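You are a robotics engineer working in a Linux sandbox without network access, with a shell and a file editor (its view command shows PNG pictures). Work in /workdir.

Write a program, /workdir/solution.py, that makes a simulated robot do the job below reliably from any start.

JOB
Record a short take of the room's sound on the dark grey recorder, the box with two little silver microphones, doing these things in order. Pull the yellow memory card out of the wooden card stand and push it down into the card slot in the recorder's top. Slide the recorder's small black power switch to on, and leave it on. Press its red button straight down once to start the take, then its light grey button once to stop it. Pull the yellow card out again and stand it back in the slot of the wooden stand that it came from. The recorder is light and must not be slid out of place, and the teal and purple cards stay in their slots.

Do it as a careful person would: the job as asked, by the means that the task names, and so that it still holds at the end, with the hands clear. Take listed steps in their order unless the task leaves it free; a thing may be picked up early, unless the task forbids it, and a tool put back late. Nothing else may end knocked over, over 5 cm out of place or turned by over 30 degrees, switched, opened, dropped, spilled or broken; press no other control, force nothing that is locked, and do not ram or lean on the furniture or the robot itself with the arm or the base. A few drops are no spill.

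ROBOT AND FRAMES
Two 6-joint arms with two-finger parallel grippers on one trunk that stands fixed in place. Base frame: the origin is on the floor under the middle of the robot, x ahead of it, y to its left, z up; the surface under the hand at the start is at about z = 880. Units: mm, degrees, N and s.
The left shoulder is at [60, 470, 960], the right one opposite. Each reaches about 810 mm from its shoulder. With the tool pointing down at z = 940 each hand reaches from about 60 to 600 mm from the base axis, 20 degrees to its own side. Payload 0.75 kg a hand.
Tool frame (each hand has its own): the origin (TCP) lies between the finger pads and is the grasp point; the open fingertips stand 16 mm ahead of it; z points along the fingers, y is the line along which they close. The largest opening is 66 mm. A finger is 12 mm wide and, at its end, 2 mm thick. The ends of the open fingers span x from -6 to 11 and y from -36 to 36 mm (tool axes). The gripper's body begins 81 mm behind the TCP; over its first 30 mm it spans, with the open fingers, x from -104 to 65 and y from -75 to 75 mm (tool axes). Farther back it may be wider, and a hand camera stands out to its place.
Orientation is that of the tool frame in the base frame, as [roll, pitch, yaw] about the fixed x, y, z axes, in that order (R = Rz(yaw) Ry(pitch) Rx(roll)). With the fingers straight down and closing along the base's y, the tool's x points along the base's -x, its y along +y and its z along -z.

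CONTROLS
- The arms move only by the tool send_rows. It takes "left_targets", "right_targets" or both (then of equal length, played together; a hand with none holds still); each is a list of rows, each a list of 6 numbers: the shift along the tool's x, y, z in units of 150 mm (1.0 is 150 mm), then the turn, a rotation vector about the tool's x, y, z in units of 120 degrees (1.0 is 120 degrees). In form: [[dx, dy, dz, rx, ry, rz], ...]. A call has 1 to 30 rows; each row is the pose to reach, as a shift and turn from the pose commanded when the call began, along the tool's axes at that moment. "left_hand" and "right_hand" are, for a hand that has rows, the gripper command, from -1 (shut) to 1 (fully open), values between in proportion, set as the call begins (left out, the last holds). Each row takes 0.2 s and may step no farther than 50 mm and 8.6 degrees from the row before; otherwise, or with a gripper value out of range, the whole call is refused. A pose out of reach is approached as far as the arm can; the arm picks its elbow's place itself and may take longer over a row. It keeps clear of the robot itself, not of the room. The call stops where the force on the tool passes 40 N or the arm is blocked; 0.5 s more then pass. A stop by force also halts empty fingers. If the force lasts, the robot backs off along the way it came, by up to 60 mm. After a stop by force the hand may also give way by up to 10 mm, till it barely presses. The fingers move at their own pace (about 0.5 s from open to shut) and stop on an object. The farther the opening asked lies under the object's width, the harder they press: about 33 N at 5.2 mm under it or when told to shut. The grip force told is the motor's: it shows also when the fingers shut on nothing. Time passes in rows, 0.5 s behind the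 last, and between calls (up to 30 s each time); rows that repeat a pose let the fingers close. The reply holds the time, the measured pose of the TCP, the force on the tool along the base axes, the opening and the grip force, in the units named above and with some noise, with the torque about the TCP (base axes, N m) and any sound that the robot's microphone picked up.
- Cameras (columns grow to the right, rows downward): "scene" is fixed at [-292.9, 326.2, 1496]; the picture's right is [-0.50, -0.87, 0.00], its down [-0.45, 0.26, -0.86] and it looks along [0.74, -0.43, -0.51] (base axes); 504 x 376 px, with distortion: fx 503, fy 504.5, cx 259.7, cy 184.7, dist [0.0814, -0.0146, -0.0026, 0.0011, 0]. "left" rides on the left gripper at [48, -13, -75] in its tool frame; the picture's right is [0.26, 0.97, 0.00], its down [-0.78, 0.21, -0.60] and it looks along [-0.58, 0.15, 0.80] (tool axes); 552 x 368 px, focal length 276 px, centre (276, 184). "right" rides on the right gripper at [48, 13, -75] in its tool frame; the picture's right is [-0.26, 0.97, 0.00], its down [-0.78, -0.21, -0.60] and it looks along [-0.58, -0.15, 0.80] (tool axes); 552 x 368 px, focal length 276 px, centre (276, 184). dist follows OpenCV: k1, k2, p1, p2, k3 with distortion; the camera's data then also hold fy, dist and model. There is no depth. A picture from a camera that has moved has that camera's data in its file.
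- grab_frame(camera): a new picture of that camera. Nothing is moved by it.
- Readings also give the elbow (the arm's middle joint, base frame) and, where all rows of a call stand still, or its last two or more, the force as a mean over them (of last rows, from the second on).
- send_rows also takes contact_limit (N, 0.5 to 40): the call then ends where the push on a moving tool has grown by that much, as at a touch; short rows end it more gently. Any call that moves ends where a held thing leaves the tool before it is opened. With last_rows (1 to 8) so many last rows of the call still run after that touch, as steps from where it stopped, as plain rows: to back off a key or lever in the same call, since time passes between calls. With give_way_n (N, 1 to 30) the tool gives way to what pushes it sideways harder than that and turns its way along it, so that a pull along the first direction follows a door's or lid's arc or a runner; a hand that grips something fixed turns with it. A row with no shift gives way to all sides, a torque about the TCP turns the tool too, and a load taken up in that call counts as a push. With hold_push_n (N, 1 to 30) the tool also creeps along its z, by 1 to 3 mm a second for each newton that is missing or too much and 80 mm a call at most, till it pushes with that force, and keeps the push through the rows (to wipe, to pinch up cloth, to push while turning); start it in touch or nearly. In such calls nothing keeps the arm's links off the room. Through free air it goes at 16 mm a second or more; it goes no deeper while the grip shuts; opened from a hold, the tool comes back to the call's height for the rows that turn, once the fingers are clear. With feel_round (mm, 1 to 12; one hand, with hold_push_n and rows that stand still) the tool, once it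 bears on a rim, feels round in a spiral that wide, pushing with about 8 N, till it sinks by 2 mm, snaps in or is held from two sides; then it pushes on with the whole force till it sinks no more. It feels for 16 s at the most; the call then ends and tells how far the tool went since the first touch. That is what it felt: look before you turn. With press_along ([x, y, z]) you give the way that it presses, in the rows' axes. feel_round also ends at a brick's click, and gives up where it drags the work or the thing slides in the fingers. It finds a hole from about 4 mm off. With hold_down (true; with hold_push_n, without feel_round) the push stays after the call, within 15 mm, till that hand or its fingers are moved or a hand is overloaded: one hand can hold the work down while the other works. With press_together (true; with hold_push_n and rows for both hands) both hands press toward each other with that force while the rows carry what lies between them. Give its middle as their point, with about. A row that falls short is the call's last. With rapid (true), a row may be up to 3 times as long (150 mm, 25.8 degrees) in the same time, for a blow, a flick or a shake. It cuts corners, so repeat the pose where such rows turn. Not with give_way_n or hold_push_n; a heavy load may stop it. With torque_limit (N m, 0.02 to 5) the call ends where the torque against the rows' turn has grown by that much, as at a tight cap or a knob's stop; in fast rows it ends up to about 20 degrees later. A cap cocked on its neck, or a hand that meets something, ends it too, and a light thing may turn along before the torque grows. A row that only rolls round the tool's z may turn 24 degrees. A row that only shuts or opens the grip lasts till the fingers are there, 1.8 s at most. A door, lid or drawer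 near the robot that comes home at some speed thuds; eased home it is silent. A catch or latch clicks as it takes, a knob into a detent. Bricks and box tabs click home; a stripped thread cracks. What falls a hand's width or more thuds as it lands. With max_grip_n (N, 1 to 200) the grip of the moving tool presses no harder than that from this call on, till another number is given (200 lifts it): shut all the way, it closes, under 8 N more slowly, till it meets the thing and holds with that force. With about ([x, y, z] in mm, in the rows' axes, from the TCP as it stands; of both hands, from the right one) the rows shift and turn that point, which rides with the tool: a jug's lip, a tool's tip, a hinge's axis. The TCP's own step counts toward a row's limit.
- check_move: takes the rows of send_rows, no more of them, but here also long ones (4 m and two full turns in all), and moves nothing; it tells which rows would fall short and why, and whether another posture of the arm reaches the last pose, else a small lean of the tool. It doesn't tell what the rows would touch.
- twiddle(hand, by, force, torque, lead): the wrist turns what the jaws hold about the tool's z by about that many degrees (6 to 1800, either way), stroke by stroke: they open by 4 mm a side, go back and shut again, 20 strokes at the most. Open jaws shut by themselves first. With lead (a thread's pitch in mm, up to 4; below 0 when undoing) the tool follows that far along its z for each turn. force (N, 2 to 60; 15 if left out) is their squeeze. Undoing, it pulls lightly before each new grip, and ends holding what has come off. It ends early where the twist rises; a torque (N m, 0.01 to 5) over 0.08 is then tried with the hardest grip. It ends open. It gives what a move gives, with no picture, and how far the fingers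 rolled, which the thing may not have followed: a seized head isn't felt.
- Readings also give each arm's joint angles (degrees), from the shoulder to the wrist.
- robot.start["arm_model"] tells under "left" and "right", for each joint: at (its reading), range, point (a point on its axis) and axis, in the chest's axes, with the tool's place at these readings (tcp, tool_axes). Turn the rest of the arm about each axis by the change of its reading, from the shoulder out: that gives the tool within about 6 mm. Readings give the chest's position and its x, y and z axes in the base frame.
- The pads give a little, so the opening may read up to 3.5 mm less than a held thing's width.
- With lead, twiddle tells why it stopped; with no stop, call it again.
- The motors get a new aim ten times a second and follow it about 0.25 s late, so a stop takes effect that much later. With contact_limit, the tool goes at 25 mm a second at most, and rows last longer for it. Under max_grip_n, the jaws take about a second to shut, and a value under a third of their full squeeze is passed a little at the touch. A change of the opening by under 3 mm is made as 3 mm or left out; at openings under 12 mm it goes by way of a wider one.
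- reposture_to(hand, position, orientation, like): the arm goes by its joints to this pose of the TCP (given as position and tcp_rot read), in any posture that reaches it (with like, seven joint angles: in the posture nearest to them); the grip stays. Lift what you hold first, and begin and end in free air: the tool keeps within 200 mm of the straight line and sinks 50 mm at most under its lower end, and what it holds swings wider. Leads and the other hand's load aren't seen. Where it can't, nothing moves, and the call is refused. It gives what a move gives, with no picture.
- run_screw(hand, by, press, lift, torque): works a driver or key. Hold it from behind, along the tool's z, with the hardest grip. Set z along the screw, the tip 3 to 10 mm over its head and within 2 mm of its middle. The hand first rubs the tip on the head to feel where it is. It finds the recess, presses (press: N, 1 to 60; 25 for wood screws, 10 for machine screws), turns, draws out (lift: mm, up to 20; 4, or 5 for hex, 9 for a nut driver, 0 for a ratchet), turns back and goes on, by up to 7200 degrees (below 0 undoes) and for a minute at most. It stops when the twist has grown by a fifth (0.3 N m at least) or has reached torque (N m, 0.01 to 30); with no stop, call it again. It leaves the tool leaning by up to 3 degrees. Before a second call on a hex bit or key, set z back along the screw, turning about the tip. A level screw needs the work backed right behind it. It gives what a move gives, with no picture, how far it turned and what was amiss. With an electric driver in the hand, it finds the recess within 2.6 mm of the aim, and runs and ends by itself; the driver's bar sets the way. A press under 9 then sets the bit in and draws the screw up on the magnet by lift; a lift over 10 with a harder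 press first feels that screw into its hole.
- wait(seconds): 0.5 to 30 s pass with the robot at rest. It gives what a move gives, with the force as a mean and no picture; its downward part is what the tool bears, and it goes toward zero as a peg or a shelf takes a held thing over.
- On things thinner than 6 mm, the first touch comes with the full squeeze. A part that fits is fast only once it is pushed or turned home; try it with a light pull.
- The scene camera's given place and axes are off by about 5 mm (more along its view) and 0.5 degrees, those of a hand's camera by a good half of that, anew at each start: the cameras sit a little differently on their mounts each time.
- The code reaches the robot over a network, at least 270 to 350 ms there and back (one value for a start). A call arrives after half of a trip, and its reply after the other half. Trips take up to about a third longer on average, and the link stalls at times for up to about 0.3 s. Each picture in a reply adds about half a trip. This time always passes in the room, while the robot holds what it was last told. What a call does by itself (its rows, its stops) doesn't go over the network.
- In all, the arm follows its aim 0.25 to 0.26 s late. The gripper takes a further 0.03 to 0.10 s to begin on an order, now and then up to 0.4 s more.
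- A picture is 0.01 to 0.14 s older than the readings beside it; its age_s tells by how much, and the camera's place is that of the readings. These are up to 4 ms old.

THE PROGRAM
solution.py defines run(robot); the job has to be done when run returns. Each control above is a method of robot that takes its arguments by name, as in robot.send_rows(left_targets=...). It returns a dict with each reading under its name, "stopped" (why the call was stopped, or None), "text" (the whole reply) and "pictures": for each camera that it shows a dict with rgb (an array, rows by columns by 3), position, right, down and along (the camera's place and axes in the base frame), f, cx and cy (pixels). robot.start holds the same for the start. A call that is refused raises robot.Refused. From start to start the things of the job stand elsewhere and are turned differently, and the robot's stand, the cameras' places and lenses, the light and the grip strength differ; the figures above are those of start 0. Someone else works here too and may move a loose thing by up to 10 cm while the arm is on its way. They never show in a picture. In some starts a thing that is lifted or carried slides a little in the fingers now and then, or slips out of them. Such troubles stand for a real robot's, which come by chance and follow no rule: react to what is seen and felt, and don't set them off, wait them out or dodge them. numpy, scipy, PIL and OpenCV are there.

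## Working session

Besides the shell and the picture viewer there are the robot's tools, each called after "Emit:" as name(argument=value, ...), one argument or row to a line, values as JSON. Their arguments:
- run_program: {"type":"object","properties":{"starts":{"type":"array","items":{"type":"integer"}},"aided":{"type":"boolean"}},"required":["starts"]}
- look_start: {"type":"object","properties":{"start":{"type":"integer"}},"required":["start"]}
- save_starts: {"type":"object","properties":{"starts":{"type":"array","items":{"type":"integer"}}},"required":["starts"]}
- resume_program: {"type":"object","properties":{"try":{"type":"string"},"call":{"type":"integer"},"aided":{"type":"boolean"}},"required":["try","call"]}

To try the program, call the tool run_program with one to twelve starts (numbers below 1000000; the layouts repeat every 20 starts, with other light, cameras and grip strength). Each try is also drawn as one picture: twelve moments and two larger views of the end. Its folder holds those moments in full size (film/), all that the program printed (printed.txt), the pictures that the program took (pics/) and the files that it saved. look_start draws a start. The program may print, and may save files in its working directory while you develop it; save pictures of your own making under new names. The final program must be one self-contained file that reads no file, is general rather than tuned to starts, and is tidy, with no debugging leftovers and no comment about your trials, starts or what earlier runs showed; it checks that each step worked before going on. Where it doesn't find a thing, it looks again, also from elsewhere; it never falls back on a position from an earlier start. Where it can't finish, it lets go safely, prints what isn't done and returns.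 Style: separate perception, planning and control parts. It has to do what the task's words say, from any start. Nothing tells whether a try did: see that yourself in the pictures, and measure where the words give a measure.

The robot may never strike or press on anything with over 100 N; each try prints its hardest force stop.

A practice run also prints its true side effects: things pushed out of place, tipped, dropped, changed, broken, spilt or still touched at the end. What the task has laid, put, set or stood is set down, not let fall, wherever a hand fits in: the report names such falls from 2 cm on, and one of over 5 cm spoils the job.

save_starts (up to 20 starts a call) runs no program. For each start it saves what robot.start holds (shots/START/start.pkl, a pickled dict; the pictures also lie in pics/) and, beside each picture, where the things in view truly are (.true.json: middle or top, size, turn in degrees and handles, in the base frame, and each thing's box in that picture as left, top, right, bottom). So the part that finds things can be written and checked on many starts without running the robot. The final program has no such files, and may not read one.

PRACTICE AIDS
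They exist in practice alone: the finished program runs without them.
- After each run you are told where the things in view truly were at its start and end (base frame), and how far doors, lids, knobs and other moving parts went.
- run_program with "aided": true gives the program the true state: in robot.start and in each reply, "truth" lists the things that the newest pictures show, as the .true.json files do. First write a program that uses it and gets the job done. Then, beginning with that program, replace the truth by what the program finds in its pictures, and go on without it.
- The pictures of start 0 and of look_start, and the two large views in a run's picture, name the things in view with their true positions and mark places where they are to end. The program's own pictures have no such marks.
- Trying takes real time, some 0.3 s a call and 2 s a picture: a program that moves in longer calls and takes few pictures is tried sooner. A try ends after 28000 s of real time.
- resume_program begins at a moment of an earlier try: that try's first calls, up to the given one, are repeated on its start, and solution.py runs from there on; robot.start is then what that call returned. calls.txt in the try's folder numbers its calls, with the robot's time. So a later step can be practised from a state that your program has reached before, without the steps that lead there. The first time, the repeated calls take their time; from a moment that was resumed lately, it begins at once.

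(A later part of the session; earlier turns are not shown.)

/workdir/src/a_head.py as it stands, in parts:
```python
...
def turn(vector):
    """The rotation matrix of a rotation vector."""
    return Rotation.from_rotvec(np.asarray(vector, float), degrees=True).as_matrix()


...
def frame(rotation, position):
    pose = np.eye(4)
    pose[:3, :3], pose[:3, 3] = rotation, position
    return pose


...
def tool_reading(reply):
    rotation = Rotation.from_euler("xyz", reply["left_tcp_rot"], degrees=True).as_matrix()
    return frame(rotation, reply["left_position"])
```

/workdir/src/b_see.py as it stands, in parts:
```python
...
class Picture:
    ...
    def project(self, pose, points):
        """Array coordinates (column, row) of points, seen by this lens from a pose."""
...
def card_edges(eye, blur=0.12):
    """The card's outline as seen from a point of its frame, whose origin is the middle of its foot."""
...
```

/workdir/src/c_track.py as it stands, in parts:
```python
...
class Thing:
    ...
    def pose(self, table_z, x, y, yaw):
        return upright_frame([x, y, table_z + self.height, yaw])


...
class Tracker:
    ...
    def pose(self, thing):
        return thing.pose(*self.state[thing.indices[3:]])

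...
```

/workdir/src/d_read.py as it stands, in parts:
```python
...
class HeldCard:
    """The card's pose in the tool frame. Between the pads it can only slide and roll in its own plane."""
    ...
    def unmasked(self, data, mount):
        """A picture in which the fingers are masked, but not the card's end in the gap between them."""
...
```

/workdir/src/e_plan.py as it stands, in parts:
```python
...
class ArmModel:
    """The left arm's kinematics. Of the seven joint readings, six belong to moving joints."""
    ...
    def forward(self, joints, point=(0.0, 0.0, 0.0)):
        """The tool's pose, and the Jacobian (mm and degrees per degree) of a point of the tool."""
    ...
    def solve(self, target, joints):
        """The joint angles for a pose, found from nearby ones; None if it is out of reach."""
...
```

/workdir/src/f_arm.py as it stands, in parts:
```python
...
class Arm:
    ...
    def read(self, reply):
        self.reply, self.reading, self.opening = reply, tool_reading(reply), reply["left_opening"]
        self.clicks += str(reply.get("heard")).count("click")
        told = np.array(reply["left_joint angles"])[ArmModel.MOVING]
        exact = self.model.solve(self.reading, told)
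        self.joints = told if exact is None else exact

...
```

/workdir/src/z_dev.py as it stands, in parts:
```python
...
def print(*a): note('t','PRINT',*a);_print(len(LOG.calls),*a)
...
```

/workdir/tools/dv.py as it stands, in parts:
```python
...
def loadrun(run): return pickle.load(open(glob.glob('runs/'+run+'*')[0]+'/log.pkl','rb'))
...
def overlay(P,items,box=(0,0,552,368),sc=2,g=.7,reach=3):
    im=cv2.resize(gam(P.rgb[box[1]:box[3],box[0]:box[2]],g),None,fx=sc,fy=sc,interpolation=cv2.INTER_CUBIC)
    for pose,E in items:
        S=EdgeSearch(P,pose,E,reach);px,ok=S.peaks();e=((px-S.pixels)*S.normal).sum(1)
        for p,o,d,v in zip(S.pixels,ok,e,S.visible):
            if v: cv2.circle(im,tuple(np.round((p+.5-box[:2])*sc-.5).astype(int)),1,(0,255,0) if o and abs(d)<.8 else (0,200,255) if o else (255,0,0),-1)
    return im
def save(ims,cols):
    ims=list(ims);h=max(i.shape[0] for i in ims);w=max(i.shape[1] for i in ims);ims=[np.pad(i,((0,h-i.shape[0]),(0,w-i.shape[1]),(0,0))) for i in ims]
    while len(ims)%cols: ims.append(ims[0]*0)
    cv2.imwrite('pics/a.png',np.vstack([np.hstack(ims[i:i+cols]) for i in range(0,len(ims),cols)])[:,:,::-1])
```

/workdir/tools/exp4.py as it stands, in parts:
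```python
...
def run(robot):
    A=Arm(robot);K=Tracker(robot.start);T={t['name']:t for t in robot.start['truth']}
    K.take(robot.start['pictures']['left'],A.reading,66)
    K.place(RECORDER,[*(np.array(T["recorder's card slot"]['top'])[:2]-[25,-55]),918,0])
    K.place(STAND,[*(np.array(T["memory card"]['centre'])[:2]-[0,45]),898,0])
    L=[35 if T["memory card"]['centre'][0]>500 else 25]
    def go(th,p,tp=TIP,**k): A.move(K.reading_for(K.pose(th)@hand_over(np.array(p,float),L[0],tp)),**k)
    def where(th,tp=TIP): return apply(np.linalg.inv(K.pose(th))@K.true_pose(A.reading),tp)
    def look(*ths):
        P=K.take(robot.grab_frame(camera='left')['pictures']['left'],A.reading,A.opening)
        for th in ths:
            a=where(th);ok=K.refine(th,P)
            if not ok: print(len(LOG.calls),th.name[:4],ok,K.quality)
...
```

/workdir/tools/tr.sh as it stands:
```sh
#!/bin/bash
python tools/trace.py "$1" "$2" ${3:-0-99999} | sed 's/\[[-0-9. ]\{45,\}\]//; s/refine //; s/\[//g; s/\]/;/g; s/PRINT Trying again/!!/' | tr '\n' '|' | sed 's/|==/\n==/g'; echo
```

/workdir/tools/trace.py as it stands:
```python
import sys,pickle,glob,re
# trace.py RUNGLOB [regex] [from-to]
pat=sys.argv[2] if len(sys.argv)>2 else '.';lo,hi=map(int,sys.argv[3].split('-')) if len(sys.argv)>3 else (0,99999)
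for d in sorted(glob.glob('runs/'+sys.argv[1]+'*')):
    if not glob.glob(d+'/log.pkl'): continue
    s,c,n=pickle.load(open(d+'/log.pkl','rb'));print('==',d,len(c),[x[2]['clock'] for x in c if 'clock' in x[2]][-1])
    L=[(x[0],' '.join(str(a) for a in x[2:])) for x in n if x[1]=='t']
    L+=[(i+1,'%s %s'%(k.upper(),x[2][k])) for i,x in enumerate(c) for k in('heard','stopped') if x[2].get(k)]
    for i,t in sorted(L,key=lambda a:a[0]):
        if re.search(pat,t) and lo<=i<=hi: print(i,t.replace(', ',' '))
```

View /workdir/runs/016_start7/film.png

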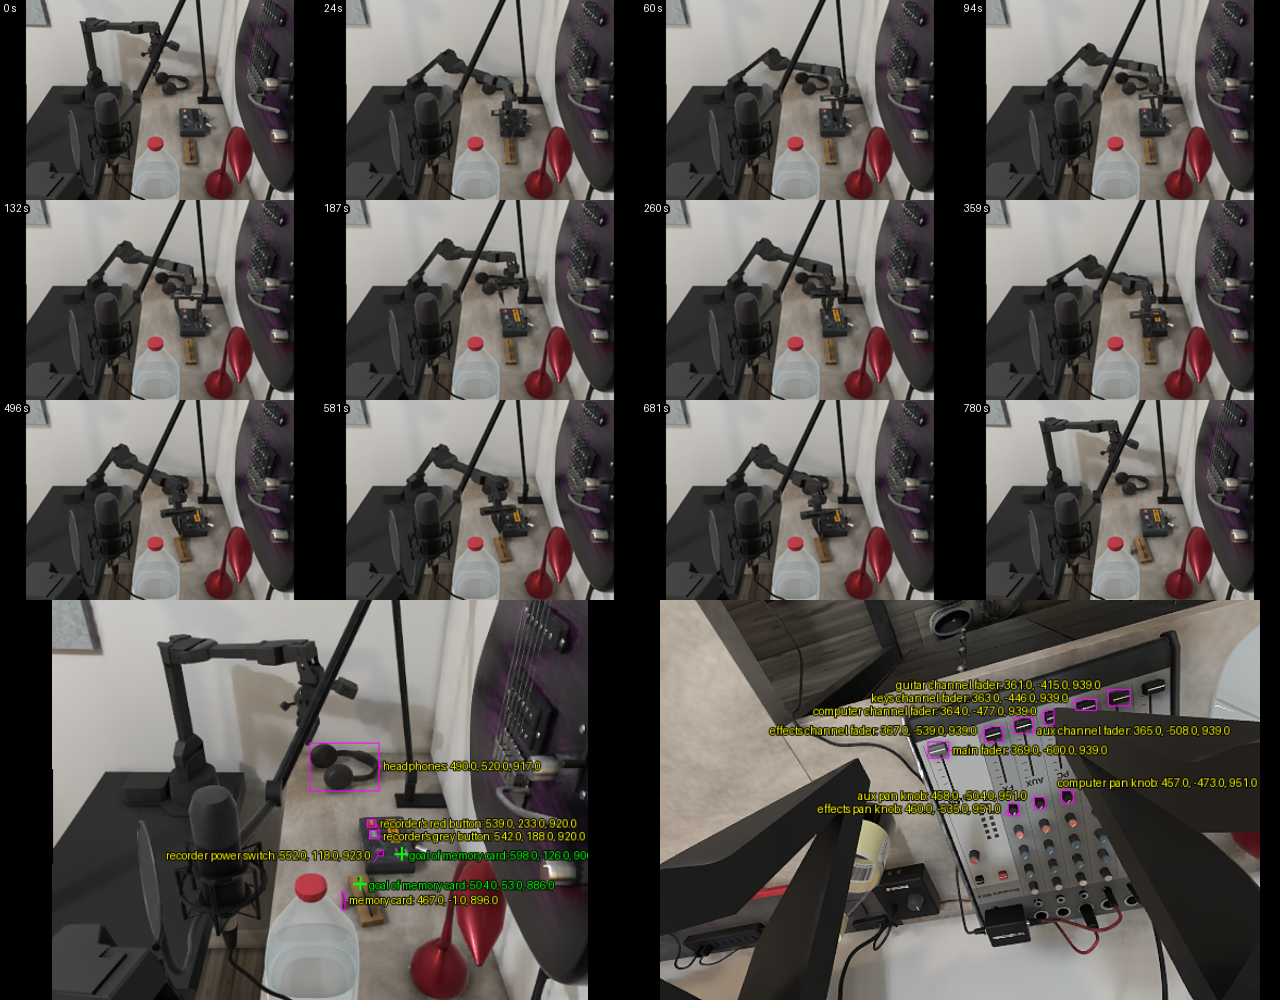

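```bash
cd /workdir; cat tools/plot.py | head -20; cat > tools/jt.py <<'E'
exec(open('tools/dv.py').read())
def joints_log(name):
    s,c,n=loadrun(name);M=ArmModel(s);cmd=tool_reading(s);aim=np.array(s['left_joint angles'])[M.MOVING];aim=M.solve(cmd,aim);R=[]
    for i,x in enumerate(c):
        if x[0]!='send_rows':continue
        row=np.array(x[1]['left_targets'][-1]);cmd=cmd@frame(turn(row[3:]*120),row[:3]*150);r=x[2]
        a=M.solve(cmd,aim);aim=aim if a is None else a
        q=M.solve(tool_reading(r),np.array(r['left_joint angles'])[M.MOVING]);J=M.forward(q)[1]
        w=np.r_[np.array(r['left_wrist_force'])/1000*180/np.pi,r['left_moment']];tau=-J.T@w
        R.append(np.r_[i+1,aim,q,tau,len(x[1]['left_targets']),r['clock']])
    return np.array(R)
E
python - <<'E'
exec(open('/workdir/tools/jt.py').read())
for name in ('014','015_start1','015_start3','016_start4','016_start5','016_start7'):
    R=joints_log(name);sl=R[:,1:7]-R[:,7:13];tau=R[:,13:19];o=''
    for j in range(6):
        A=np.c_[sl[:,j],np.ones(len(sl))];k=np.linalg.lstsq(A,tau[:,j],rcond=None)[0];res=(tau[:,j]-A@k)
        o+=' | k%5.2f r%4.2f sl %5.2f %5.2f t %5.2f %5.2f'%(k[0],res.std(),*np.percentile(sl[:,j],[5,95]),*np.percentile(tau[:,j],[5,95])) if j in(0,1,2,4) else ''
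    print(name[-7:],o)
R=joints_log('016_start4')
for r in R[(R[:,0]>266)&(R[:,0]<284)]: print(int(r[0]),r[1:7]-r[7:13],r[13:19])
E
```

```text
import numpy as np, cv2
def panel(series,w=420,h=300,title='',line=True):
    im=np.full((h,w,3),255,np.uint8)
    xs=np.concatenate([s[0] for s in series]);ys=np.concatenate([s[1] for s in series])
    x0,x1,y0,y1=xs.min(),xs.max()+1e-9,ys.min(),ys.max()+1e-9
    f=lambda x,y:(int(45+(x-x0)/(x1-x0)*(w-55)),int(h-20-(y-y0)/(y1-y0)*(h-40)))
    for t in np.linspace(0,1,5):
        y=y0+t*(y1-y0);x=x0+t*(x1-x0)
        cv2.line(im,f(x0,y),f(x1,y),(225,)*3);cv2.putText(im,'%.2f'%y,(0,f(x0,y)[1]),0,0.35,(0,0,0))
        cv2.line(im,f(x,y0),f(x,y1),(225,)*3);cv2.putText(im,'%.2f'%x,(f(x,y0)[0]-20,h-5),0,0.35,(0,0,0))
    for (x,y),c in zip(series,[(200,0,0),(0,0,220),(0,150,0),(0,150,200),(150,0,150),(0,0,0)]*5):
        P=[f(a,b) for a,b in zip(x,y)]
        if line:
            for a,b in zip(P,P[1:]): cv2.line(im,a,b,c,1,cv2.LINE_AA)
        for a in P: cv2.circle(im,a,2,c,-1)
    cv2.putText(im,title,(50,12),0,0.45,(0,0,0));return im
def grid(ims,n):
    ims=list(ims)
    while len(ims)%n: ims.append(ims[0]*0)
    return np.vstack([np.hstack(ims[i:i+n]) for i in range(0,len(ims),n)])
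014  | k 2.35 r0.65 sl -0.29  0.23 t -1.58  0.99 | k 1.97 r1.72 sl -1.76  0.70 t -2.51  4.07 | k 6.11 r1.53 sl -0.61  0.81 t -5.28  4.78 | k-1.78 r1.37 sl -0.59  0.32 t -3.20  1.46
_start1  | k 1.94 r0.55 sl -0.30  0.20 t -0.87  0.96 | k 2.13 r2.24 sl -1.95  0.58 t -4.38  4.93 | k 6.20 r1.90 sl -0.56  1.11 t -6.45  5.59 | k-2.43 r1.75 sl -0.73  0.25 t -4.06  3.17
_start3  | k 2.64 r0.66 sl -0.19  0.30 t -1.13  1.72 | k 2.02 r1.80 sl -1.74  0.58 t -2.38  5.46 | k 4.72 r1.87 sl -0.34  1.09 t -3.66  5.90 | k-0.96 r1.43 sl -0.87  0.13 t -2.64  2.99
_start4  | k 1.86 r1.10 sl -0.11  0.41 t -1.68  2.14 | k 0.50 r1.93 sl -2.24  0.30 t -2.87  3.12 | k 3.88 r3.09 sl -0.20  1.43 t -5.86  5.89 | k-1.14 r2.68 sl -0.97 -0.01 t -4.19  4.92
_start5  | k 2.17 r0.46 sl -0.19  0.31 t -0.77  0.99 | k 1.93 r1.34 sl -1.63  0.69 t -2.62  3.59 | k 5.26 r1.27 sl -0.53  0.66 t -4.09  4.43 | k-0.79 r1.06 sl -0.65  0.28 t -2.19  2.09
_start7  | k 2.68 r1.05 sl -0.12  0.33 t -1.34  2.17 | k 0.72 r3.27 sl -2.42  0.14 t -3.51  8.71 | k 1.30 r4.27 sl  0.16  2.86 t -6.19  9.33 | k 0.41 r3.38 sl -1.66 -0.05 t -5.32  6.14
267 [ 0.29  0.31 -0.3  -0.21  0.18  0.43] [-0.66 -1.63 -5.86  0.48 -3.93  0.02]
269 [-0.02  0.07  0.21 -0.06 -0.45  0.03] [-1.49 -1.95 -5.84  0.31 -3.82 -0.03]
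271 [ 0.45 -2.03  0.96 -0.07 -0.84  0.36] [1.72 0.18 5.54 0.07 4.09 0.05]
273 [ 0.47 -1.97  0.81 -0.17 -0.72  0.43] [ 1.53  0.68  5.68 -0.05  3.93  0.07]
274 [ 0.41 -1.88  0.9  -0.12 -0.81  0.41] [1.54 0.2  4.17 0.13 2.98 0.03]
275 [ 0.43 -1.77  0.51 -0.17 -0.58  0.33] [1.86 0.36 5.29 0.13 3.8  0.04]
276 [ 0.4  -1.58  0.45 -0.12 -0.6   0.25] [1.24 0.17 3.57 0.13 2.54 0.05]
277 [ 0.41 -1.41  0.41 -0.16 -0.6   0.24] [1.21 0.03 3.02 0.13 2.13 0.02]
278 [ 0.37 -1.31  0.5  -0.1  -0.68  0.13] [0.95 0.23 2.8  0.08 1.87 0.02]
279 [ 0.15 -1.23  0.62 -0.17 -0.84  0.09] [-0.89 -0.6   0.48 -0.27  0.48  0.  ]
280 [ 0.11 -0.82  1.5  -0.05 -1.06 -0.04] [ 0.27  2.14  3.23 -0.26  1.31  0.02]
281 [ 0.16 -0.59  0.83 -0.18 -0.81  0.08] [ 0.41  1.89  3.62 -0.3   1.69  0.02]
282 [ 0.15 -0.41  0.76 -0.19 -0.69  0.04] [ 0.16  2.14  3.36 -0.33  1.41  0.03]
283 [ 0.23 -2.34  0.17 -0.36 -0.35  0.53] [ 0.03 -3.85 -2.11  0.34  0.36  0.02]
```

```bash
cd /workdir; tools/tr.sh 016_start7 'move|lower|card T|main F|PRINT' 205-400; python - <<'E'
exec(open('tools/dv.py').read())
s,c,n=loadrun('016_start7');last=None
for i,x in enumerate(c):
    T={t['name']:t for t in x[2].get('truth',[])}
    if "card stand's left slot" in T:
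        v=np.array(T["card stand's left slot"]['top'])
        if last is None or np.abs(v-last).max()>2: print(i+1,v,end='; ');last=v
E
```

```text
== runs/016_start7 662 779.7|211 lower 0.5 -0.0 10.6; 5.4|213 move -0.7 0.0 0.2; 0.1 -1.3 0.3 -0.3 -0.3 0.4; 52.2|214 move 1.9 0.1 3.6; 0.2 -1.6 1.3 -0.3 -0.9 0.1; 39.2|216 move -0.4 0.7 2.0; 0.0 -1.4 1.4 0.4 -1.1 -0.5; 38.2|218 move 0.5 -0.8 0.2; 0.0 -0.9 0.4 0.1 -0.1 -0.2; 35.9|233 lower 0.5 0.4 12.8; 4.2|236 lower 0.1 0.2 4.5; 0.0|236 !!: the fingers didn't get round the card.|237 move 0.0 -0.4 -1.6; 0.0 -1.2 0.7 0.1 -0.3 -0.0; 31.8|238 move -0.7 0.3 -2.4; 0.2 -1.1 -0.0 -0.4 0.0 0.3; 44.8|240 move -1.0 -2.0 3.3; -0.1 -1.3 1.0 -0.0 -0.8 -0.1; 38.8|242 move 1.3 1.2 1.1; 0.0 -1.4 1.3 0.1 -0.9 -0.4; 35.0|253 lower 0.4 -0.6 14.3; 3.9|256 lower -0.3 -0.0 8.2; 0.0|258 move 0.7 -0.4 -0.7; 0.0 -1.6 1.6 0.2 -0.8 -0.5; 34.6|259 move -0.1 -0.3 0.5; 0.0 -1.8 2.0 0.2 -1.1 -0.5; 26.6|260 move -1.9 2.4 -3.4; 0.1 -1.2 1.0 0.2 -0.5 -0.1; 53.8|261 card True 1.12 -0.9 0.7 5.3 -7.2; -1.6 0.6 30.1; 27.3|262 move -1.4 -0.1 -1.4; 0.0 -1.0 0.3 0.0 -0.2 0.1; 36.3|264 move 1.6 -0.8 -0.8; -0.0 -2.0 1.3 0.4 -1.2 -0.2; 20.0|269 lower 1.1 0.1 12.7; 7.0|270 unmoved True|279 lower -0.3 -0.9 5.4; 6.4|280 move 0.7 0.3 2.3; 0.1 -1.4 0.5 0.1 -0.5 0.3; 32.6|282 move 1.9 -2.6 9.8; 0.0 -2.4 1.5 0.1 -1.5 -0.4; 14.3|289 lower -1.2 0.6 9.5; 6.2|290 unmoved True|299 lower -0.1 -0.8 6.0; 7.0|300 move 1.1 -0.5 5.8; 0.1 -1.5 0.7 -0.2 -0.5 0.3; 34.7|302 move 2.4 -1.2 9.0; 0.0 -1.8 1.7 0.2 -1.1 -0.1; 22.1|316 lower 0.9 -0.6 6.7; 4.5|317 unmoved False|317 PRINT card moved?|323 lower 0.4 -0.9 6.1; 6.4|324 move -0.4 0.3 -4.1; 0.1 -1.6 0.7 -0.0 -0.3 0.1; 36.1|326 move 2.2 -0.5 11.0; 0.1 -1.8 1.7 0.3 -1.3 -0.1; 23.4|340 lower -0.2 -0.9 7.2; 2.2|341 unmoved True|347 lower -0.2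 -0.7 6.3; 6.3|351 lower -0.2 -0.5 5.7; 4.2|351 !!: the card met the rim of the card stand's slot.|352 move 0.8 -0.7 2.2; 0.1 -1.7 1.6 0.0 -1.0 -0.1; 28.2|353 move -0.0 2.2 -2.7; 0.2 -1.3 0.6 0.2 -0.4 0.3; 44.3|355 move -0.4 -0.4 -0.8; 0.1 -1.6 1.0 0.2 -0.8 0.4; 46.1|356 card True 1.36 -0.3 -0.6 -2.4 -3.9; -0.9 0.9 32.7; 23.3|357 move -0.8 -0.2 3.3; 0.1 -0.9 0.3 -0.1 -0.3 0.4; 32.9|359 move 0.1 -0.8 2.1; 0.1 0.1 -0.7 -0.0 0.7 0.9; 21.4|365 lower -0.4 1.6 5.0; 0.0|366 unmoved True|372 lower 0.3 -0.3 2.2; 4.3|377 lower 0.1 -0.3 -4.7; 1.7|384 lower 0.1 -1.1 -7.4; 6.6|384 !!: the card sticks in the card stand's slot.|385 move 0.5 0.6 -8.7; 0.1 -0.9 0.3 0.1 -0.3 0.2; 23.7|386 move -1.3 2.8 -8.7; 0.2 -0.9 -0.7 0.1 0.1 0.4; 47.4|387 card main False (19 97) |388 move 2.2 -2.4 5.0; 0.3 -1.2 0.3 -0.3 -0.4 0.8; 70.8|390 move -1.6 0.2 3.1; 0.1 -0.4 -0.6 0.0 0.3 0.3; 66.4|392 move 0.0 -0.8 -1.0; 0.1 -0.7 -0.2 -0.2 -0.0 0.6; 60.4|393 card True 1.25 0.3 -0.2 1.5 -1.7; 0.5 0.6 31.5; 21.6|394 move 1.6 1.4 0.1; 0.3 -0.9 0.2 -0.3 -0.3 0.3; 45.4|396 move 0.7 -0.9 4.3; 0.3 -0.9 0.9 -0.3 -0.7 0.5; 47.2|
1 [543.  45. 886.]; 284 [540.  46. 886.]; 386 [503.  56. 886.]; 649 [504.  53. 886.]; 
```

```bash
cd /workdir; cat > tools/cardpic.py <<'E'
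# cardpic.py cols run:call,call ...   (overlay of the held card after measure)
exec(open('tools/dv.py').read())
ims=[]
for a in sys.argv[2:]:
    r,cs=a.split(':');run=loadrun(r);s,c,n=run
    for call in map(int,cs.split(',')):
        nt=[x for x in n if x[1]=='look' and x[0]>call and x[9] is not None][0];H=HeldCard(nt[9]);H.pose=nt[9]
        data=c[call-1][3]['left'];P=H.unmasked(data,nt[3]);v=np.linalg.inv(H.pose)@nt[3];u=P.project(nt[3],[3,0,16]).astype(int)
        im=overlay(P,[(v,card_edges(v[:3,3]))],(u[0]-35,u[1]-50,u[0]+30,u[1]+65),4.5);cv2.putText(im,str(call),(4,16),0,.55,(0,255,255),2);ims.append(im)
        T=[t for t in c[call-1][2].get('truth',[]) if t['name']=='memory card'][:1]
        L=[x for x in n if x[1]=='look' and x[0]==call][-1];R=turn(L[2][:3])@L[4][:3,:3]@H.pose[:3,:3]
        print(r,call,[(t['centre'],t['tilt'],t['yaw']) for t in T],'est up',np.degrees(R[:2,2]),'mount',nt[3][:3,3])
save(ims,int(sys.argv[1]))
E
python tools/cardpic.py 5 016_start7:261,356,393 016_start4:35,102,133 015_start3:36,159 015_start7:43 015_start1:38;  tools/tr.sh 016_start7 'card T' 0-260
```

```text
016_start7 261 [([493.0, 38.0, 954.0], 2, -89.0)] est up [3.91 6.9 ] mount [ 46.04 -13.77 -76.42]
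016_start7 356 [([496.0, 45.0, 949.0], 3, -88.0)] est up [3.86 4.4 ] mount [ 46.04 -13.77 -76.42]
016_start7 393 [([461.0, 49.0, 949.0], 6, -78.0)] est up [3.54 2.24] mount [ 46.04 -13.77 -76.42]
016_start4 35 [([432.0, 49.0, 957.0], 1, -89.0)] est up [-1.05 -0.08] mount [ 49.88 -15.29 -79.33]
016_start4 102 [([426.0, 39.0, 959.0], 1, -88.0)] est up [-0.39  0.78] mount [ 49.88 -15.29 -79.33]
016_start4 133 [([427.0, 44.0, 960.0], 1, -88.0)] est up [-0.72 -0.04] mount [ 49.88 -15.29 -79.33]
015_start3 36 [([394.0, 50.0, 958.0], 1, -89.0)] est up [-0.77  0.97] mount [ 42.85 -13.93 -67.67]
015_start3 159 [([394.0, 45.0, 959.0], 1, -90.0)] est up [-1.09 -0.1 ] mount [ 42.85 -13.93 -67.67]
015_start7 43 [([491.0, 51.0, 942.0], 2, -89.0)] est up [ 0.13 -4.86] mount [ 46.05 -13.78 -76.42]
015_start1 38 [([398.0, 42.0, 959.0], 2, -88.0)] est up [-1.43  1.03] mount [ 49.59 -11.7  -71.12]
== runs/016_start7 662 779.7|35 card True 1.41 -0.4 0.7 3.2 -4.5; -3.7 0.3 30.4; 30.5|
```

View /workdir/pics/a.png

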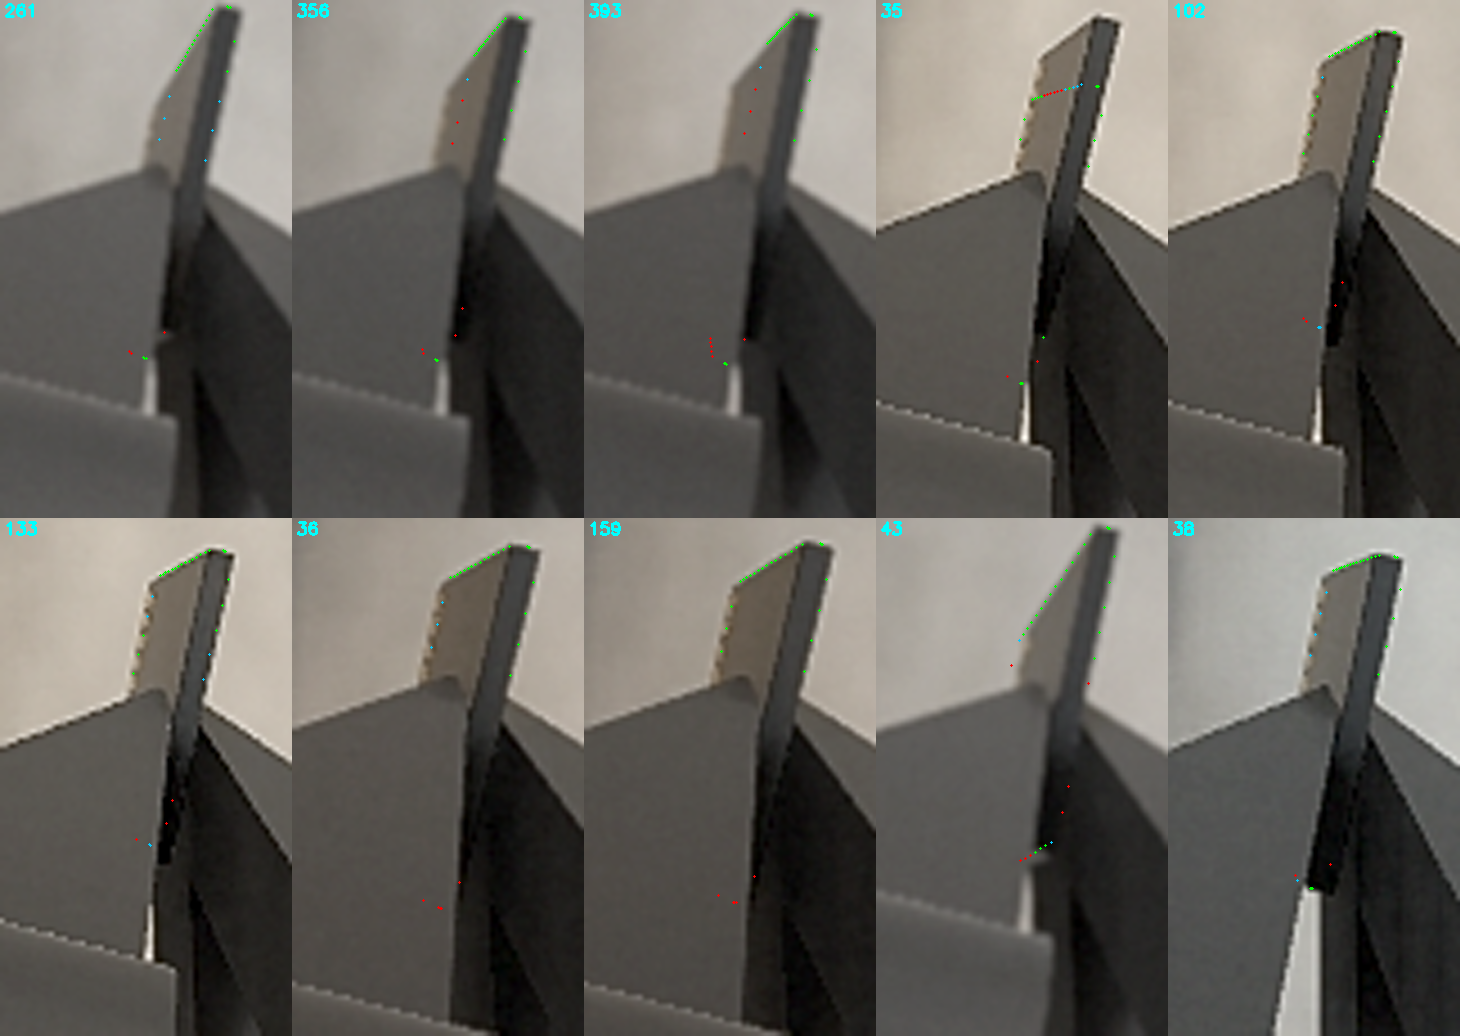

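```bash
cd /workdir; wc -l src/*.py; cat src/a_head.py src/b_see.py
```

```text
   86 src/a_head.py
  223 src/b_see.py
   67 src/b_spot.py
  140 src/c_track.py
  116 src/d_read.py
   81 src/e_plan.py
   89 src/f_arm.py
  135 src/g_hand.py
  248 src/h_job.py
   43 src/z_dev.py
 1228 total
"""Record a short take on the field recorder, with the left arm and its hand camera.

Units are mm and degrees. Each thing has a frame of its own: the origin in the middle of its top,
x towards its back, y to its left, z up.
"""
import collections
import itertools

import cv2
import numpy as np
from scipy.ndimage import gaussian_filter1d, map_coordinates, maximum_filter1d
from scipy.spatial.transform import Rotation

# ---------------------------------------------------------------------------- the things' shapes

TABLE_Z = 880.0
RECORDER_HEIGHT = 38.0
RECORDER_SLOT = np.array([25.0, -55.0, 0.0])
DISPLAY, DISPLAY_SIZE = np.array([20.0, 25.0, 0.0]), (28.0, 94.0)
RED_BUTTON = np.array([-28.0, 55.0, 3.0])
GREY_BUTTON = np.array([-28.0, 10.0, 3.0])
BUTTON_SIZE = (18.0, 26.0)
SWITCH_OFF = np.array([-34.0, -60.0, 9.0])
SWITCH_TRAVEL = 12.0
STAND_SIZE = (45.0, 135.0, 18.0)
STAND_SLOTS = [np.array([0.0, y, 0.0]) for y in (45.0, 0.0, -45.0)]
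SLOT_SIZE = (4.0, 26.0)
SLOT_DEPTH = 12.0
CARD_SIZE = np.array([2.0, 24.0, 32.0])

FULL_OPENING = 66.0
FINGERTIP_Z = 16.0
FINGERTIP_X = (-1.86, 7.93)
FINGERTIP = np.array([3.0, 0.0, FINGERTIP_Z])
FINGERTIP_CORNER = np.array([-1.5, 0.0, FINGERTIP_Z])
UP = np.array([0.0, 0.0, 1.0])


class Failure(Exception):
    """A step can't be finished."""


class Setback(Failure):
    """A step went wrong in a way that another try may mend."""


# ---------------------------------------------------------------------------- geometry

def turn(vector):
    """The rotation matrix of a rotation vector."""
    return Rotation.from_rotvec(np.asarray(vector, float), degrees=True).as_matrix()


def turn_vector(rotation):
    return Rotation.from_matrix(rotation).as_rotvec(degrees=True)


def frame(rotation, position):
    pose = np.eye(4)
    pose[:3, :3], pose[:3, 3] = rotation, position
    return pose


def upright_frame(place):
    """The pose of something that stands at place = (x, y, z, yaw)."""
    return frame(turn(UP * place[3]), place[:3])


def apply(pose, points):
    return np.asarray(points, float) @ pose[:3, :3].T + pose[:3, 3]


def nearest_rotation(columns):
    u, _, vt = np.linalg.svd(np.transpose(columns))
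    return u @ vt


def unit(vectors):
    return vectors / np.linalg.norm(vectors, axis=-1, keepdims=True)


def tool_reading(reply):
    rotation = Rotation.from_euler("xyz", reply["left_tcp_rot"], degrees=True).as_matrix()
    return frame(rotation, reply["left_position"])


# ---------------------------------------------------------------------------- perception: pictures

GREY, RED, WOOD = range(3)
RIDGE, DARK_INSIDE, BRIGHT_INSIDE = 0, 1, -1
Fit = collections.namedtuple("Fit", "state information fitting seen")


class Picture:
    """One camera picture with its lens and its pose as read."""

    def __init__(self, data):
        self.rgb = np.asarray(data["rgb"], np.float32)
        self.height, self.width = self.rgb.shape[:2]
        self.pose = frame(nearest_rotation([data["right"], data["down"], data["along"]]), data["position"])
        self.focal = np.array([data["f"], data.get("fy", data["f"])])
        self.centre = np.array([data["cx"], data["cy"]]) - 0.5
        self.distortion = data.get("dist")
        self.clear = np.ones((self.height, self.width), np.uint8)
        self.channels = [self.rgb.mean(2), self.rgb[..., 0], self.rgb[..., 0] - self.rgb[..., 2]]

    def project(self, pose, points):
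        """Array coordinates (column, row) of points, seen by this lens from a pose."""
        local = (np.asarray(points, float) - pose[:3, 3]) @ pose[:3, :3]
        plane = np.clip(local[..., :2] / np.maximum(local[..., 2:], 1.0), -20.0, 20.0)
        if self.distortion is not None:
            k1, k2, p1, p2, k3 = self.distortion
            x, y = plane[..., :1], plane[..., 1:]
            r2 = np.minimum(x * x + y * y, 1.2)
            skew = np.concatenate([2 * p1 * x * y + p2 * (r2 + 2 * x * x), p1 * (r2 + 2 * y * y) + 2 * p2 * x * y], -1)
            plane = plane * (1 + r2 * (k1 + r2 * (k2 + r2 * k3))) + skew
        return plane * self.focal + self.centre

    def hide(self, pose, corners, margin=4):
        """Marks what a convex body in front of the camera covers."""
        hull = cv2.convexHull(np.round(self.project(pose, corners)).astype(np.int32))
        cv2.fillConvexPoly(self.clear, hull, 0)
        cv2.polylines(self.clear, [hull], True, 0, 2 * margin + 1)

    def shows(self, pixels):
        column, row = np.round(pixels[..., 0]).astype(int), np.round(pixels[..., 1]).astype(int)
        inside = (column > 3) & (column < self.width - 4) & (row > 3) & (row < self.height - 4)
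        return inside & (self.clear[row * inside, column * inside] > 0)

    def sample(self, channel, pixels):
        return map_coordinates(self.channels[channel], [pixels[..., 1], pixels[..., 0]], order=1, mode="nearest")


class Edges:
    """Points along a thing's edges, each with its direction, outward side, polarity and channel."""

    def __init__(self):
        self.points, self.along, self.outward = np.zeros((3, 0, 3))
        self.polarity, self.channel = np.zeros((2, 0), int)

    def add_line(self, start, end, outward, polarity, channel=GREY, inset=1.5, spacing=2.5):
        start, end = np.asarray(start, float), np.asarray(end, float)
        length = np.linalg.norm(end - start)
        count = max(2, int(length / spacing))
        along = np.tile((end - start) / length, (count, 1))
        self.points = np.vstack([self.points, start + along * np.linspace(inset, length - inset, count)[:, None]])
        self.along = np.vstack([self.along, along])
        self.outward = np.vstack([self.outward, np.tile(outward, (count, 1))])
        self.polarity = np.append(self.polarity, [polarity] * count)
        self.channel = np.append(self.channel, [channel] * count)

    def add_rectangle(self, centre, size, polarity, **options):
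        for start, end, outward in rectangle_sides(centre, size):
            self.add_line(start, end, outward, polarity, **options)


def rectangle_sides(centre, size):
    """Start, end and outward direction of each side of a level rectangle."""
    half = np.array([size[0], size[1], 0.0]) / 2
    for outward in np.array([[1.0, 0, 0], [0, 1, 0], [-1, 0, 0], [0, -1, 0]]):
        middle, run = centre + outward * half, np.cross(UP, outward) * half
        yield middle - run, middle + run, outward


class EdgeSearch:
    """How much a picture looks like an edge, at steps across each edge point of a model."""

    STEP = 0.25

    def __init__(self, picture, pose, edges, reach):
        self.pixels = picture.project(pose, edges.points)
        tangent = unit(picture.project(pose, edges.points + 0.1 * edges.along) - self.pixels + 1e-9)
        outward = picture.project(pose, edges.points + 0.1 * edges.outward) - self.pixels
        self.normal = tangent[:, ::-1] * [1, -1]
        self.normal *= np.where((self.normal * outward).sum(1) < 0, -1, 1)[:, None]
        steps = np.arange(-reach - 3, reach + 3.01, self.STEP)
        across = self.pixels[:, None] + self.normal[:, None] * steps[:, None]
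        patch = across[:, :, None] + tangent[:, None, None] * np.arange(-2, 3)[:, None]
        profile = np.zeros(across.shape[:2])
        for channel in set(edges.channel):
            profile[edges.channel == channel] = picture.sample(channel, patch[edges.channel == channel]).mean(2)
        step = gaussian_filter1d(profile, 2.5, axis=1, order=1) * 4 * edges.polarity[:, None]
        ridge = gaussian_filter1d(profile, 3.2, axis=1, order=2) * -16
        strength = np.where((edges.polarity == RIDGE)[:, None], ridge, step) * picture.shows(across)
        self.offsets, self.strength = steps[12:-12], strength[:, 12:-12]
        self.visible = picture.shows(self.pixels)

    def peaks(self, least=2.0):
        """The edge pixel of each point, and whether there is one."""
        rows = np.arange(len(self.pixels))
        best = self.strength.argmax(1)
        index = np.clip(best, 1, len(self.offsets) - 2)
        before, peak, after = (self.strength[rows, index + k] for k in (-1, 0, 1))
        fraction = 0.5 * (before - after) / (before - 2 * peak + after - 1e-9)
        found = (best == index) & (peak > least) & (np.minimum(before, after) > 0) & self.visible
        offset = self.offsets[index] + self.STEP * np.clip(fraction, -1, 1)
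        return self.pixels + self.normal * offset[:, None], found


def fit_edges(picture, edges, camera_pose_of, prior, covariance, reaches, start=None, least=2.0):
    """Adjusts parameters till a model's edges lie on a picture's.

    camera_pose_of gives the camera's pose in the model's frame for some parameters. Returns the
    parameters, the information that the picture adds, and which points fit and are in view.
    """
    state = np.array(prior if start is None else start, float)
    prior_weight = np.linalg.inv(covariance)
    for reach in reaches:
        search = EdgeSearch(picture, camera_pose_of(state), edges, reach)
        pixels, found = search.peaks(least)

        def misfit(x):
            return ((picture.project(camera_pose_of(x), edges.points) - pixels) * search.normal).sum(1)[found]

        slope = np.stack([(misfit(state + 0.01 * e) - misfit(state)) / 0.01 for e in np.eye(len(state))], 1)
        for width in (reach / 2, reach / 4, reach / 6, reach / 6):
            error = misfit(state)
            weighted = slope.T / (1 + (error / width) ** 2)
            information = weighted @ slope
            state -= np.linalg.solve(information + prior_weight, weighted @ error + prior_weight @ (state - prior))
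    fitting = found.copy()
    fitting[found] = np.abs(misfit(state)) < 0.8
    return Fit(state, information, fitting, search.visible)


def likely_starts(picture, edges, camera_pose_of, prior, changes, count=4, reach=36):
    """Of some changes to the parameters, the few distinct ones that put a model on the most edges."""
    search = EdgeSearch(picture, camera_pose_of(prior), edges, reach)
    slope = [((picture.project(camera_pose_of(prior + e), edges.points) - search.pixels) * search.normal).sum(1)
             for e in np.eye(len(prior))]
    support = maximum_filter1d(np.clip(search.strength, 0.0, 6.0), 9, axis=1)
    index = np.clip(np.round((changes @ slope + reach) / search.STEP).astype(int), 0, support.shape[1] - 1)
    score = support[np.arange(len(support)), index].sum(1)
    for _ in range(count):
        best = changes[score.argmax()]
        score[np.linalg.norm(changes - best, axis=1) < 3.0] = -1.0
        yield prior + best


# ---------------------------------------------------------------------------- perception: models

def recorder_edges():
    edges = Edges()
    edges.add_rectangle(np.zeros(3), (83.0, 140.0), RIDGE, inset=4.0)
    edges.add_rectangle(DISPLAY, DISPLAY_SIZE, DARK_INSIDE)
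    edges.add_rectangle(RECORDER_SLOT, (3.85, 25.85), DARK_INSIDE, inset=1.2, spacing=1.5)
    edges.add_rectangle(GREY_BUTTON, BUTTON_SIZE, BRIGHT_INSIDE, inset=2.0)
    edges.add_rectangle(RED_BUTTON, BUTTON_SIZE, BRIGHT_INSIDE, channel=RED, inset=2.0)
    for x in (-48.7, 48.7):
        edges.add_rectangle(np.array([x, -78.55, 0.0]), (4.1, 4.1), BRIGHT_INSIDE, inset=1.8)
    return edges


def stand_edges(eye, empty_slot, rounding=2.0, shaded=0.35):
    """The stand's outline as seen from a point of its frame, and the rim of an empty slot.

    The outermost strip of its rounded edges is shaded and doesn't show as wood.
    """
    edges = Edges()
    for start, end, outward in rectangle_sides(np.zeros(3), np.subtract(STAND_SIZE[:2], 2 * rounding)):
        side_in_view = (eye - start) @ outward > rounding
        axis = -UP * (STAND_SIZE[2] - rounding if side_in_view else rounding)
        sight = unit(np.cross(end - start, eye - start - axis))
        shift = axis + (rounding - shaded) * sight * np.sign(sight @ outward)
        edges.add_line(start + shift, end + shift, outward, BRIGHT_INSIDE, channel=WOOD, inset=4.0)
    if empty_slot is not None:
        edges.add_rectangle(empty_slot, SLOT_SIZE, DARK_INSIDE, inset=1.2, spacing=1.5)
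    return edges


def card_edges(eye, blur=0.12):
    """The card's outline as seen from a point of its frame, whose origin is the middle of its foot."""
    edges, centre, half, axes = Edges(), UP * CARD_SIZE[2] / 2, CARD_SIZE / 2 - blur, np.eye(3)
    for (a, b), (side_a, side_b) in itertools.product(itertools.combinations(range(3), 2), itertools.product((-1, 1), repeat=2)):
        normal_a, normal_b, run = side_a * axes[a], side_b * axes[b], axes[3 - a - b] * half
        middle = centre + (normal_a + normal_b) * half
        if ((eye - middle) @ normal_a > 0) != ((eye - middle) @ normal_b > 0):
            short = run[0] > 0
            edges.add_line(middle - run, middle + run, normal_a + normal_b, DARK_INSIDE,
                           inset=0.8 if short else 2.0, spacing=0.5 if short else 2.0)
    return edges


def card_corners():
    return np.array(list(itertools.product((-0.5, 0.5), (-0.5, 0.5), (0, 1)))) * CARD_SIZE


def finger_edges(opening):
    """The outline of both fingers in the tool frame."""
    edges = Edges()
    rear, front = FINGERTIP_X
    for side in (-1, 1):
        def at(x, outside, z):
            return [x, side * (opening / 2 + outside), z]

        edges.add_line(at(front, 2.27, 16), at(15.4, 17.5, -20), [1, 0, 0], DARK_INSIDE, inset=2.0, spacing=2.0)
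        edges.add_line(at(rear, 0, 16), at(front, 0, 16), [0, -side, 0], DARK_INSIDE, inset=2.0, spacing=1.8)
        edges.add_line(at(rear, 0, 16), at(-14.9, 3.7, -20), [0, -side, 0], DARK_INSIDE, inset=2.0, spacing=2.0)
    return edges


def finger_bodies(opening):
    """The corners of convex bodies that enclose the fingers, in the tool frame."""
    sections = [(16, FINGERTIP_X, (0, 2.3)), (-29, (-18.2, 17.3), (0, 21.3)), (-36, (-21, 21), (0, 29)),
                (-50, (-26, 24), (0, 32)), (-70, (-33, 22), (0, 27))]
    for side, pair in itertools.product((-1, 1), zip(sections, sections[1:])):
        yield [[x, side * (opening / 2 + y), z] for z, xs, ys in pair for x in xs for y in ys]
```

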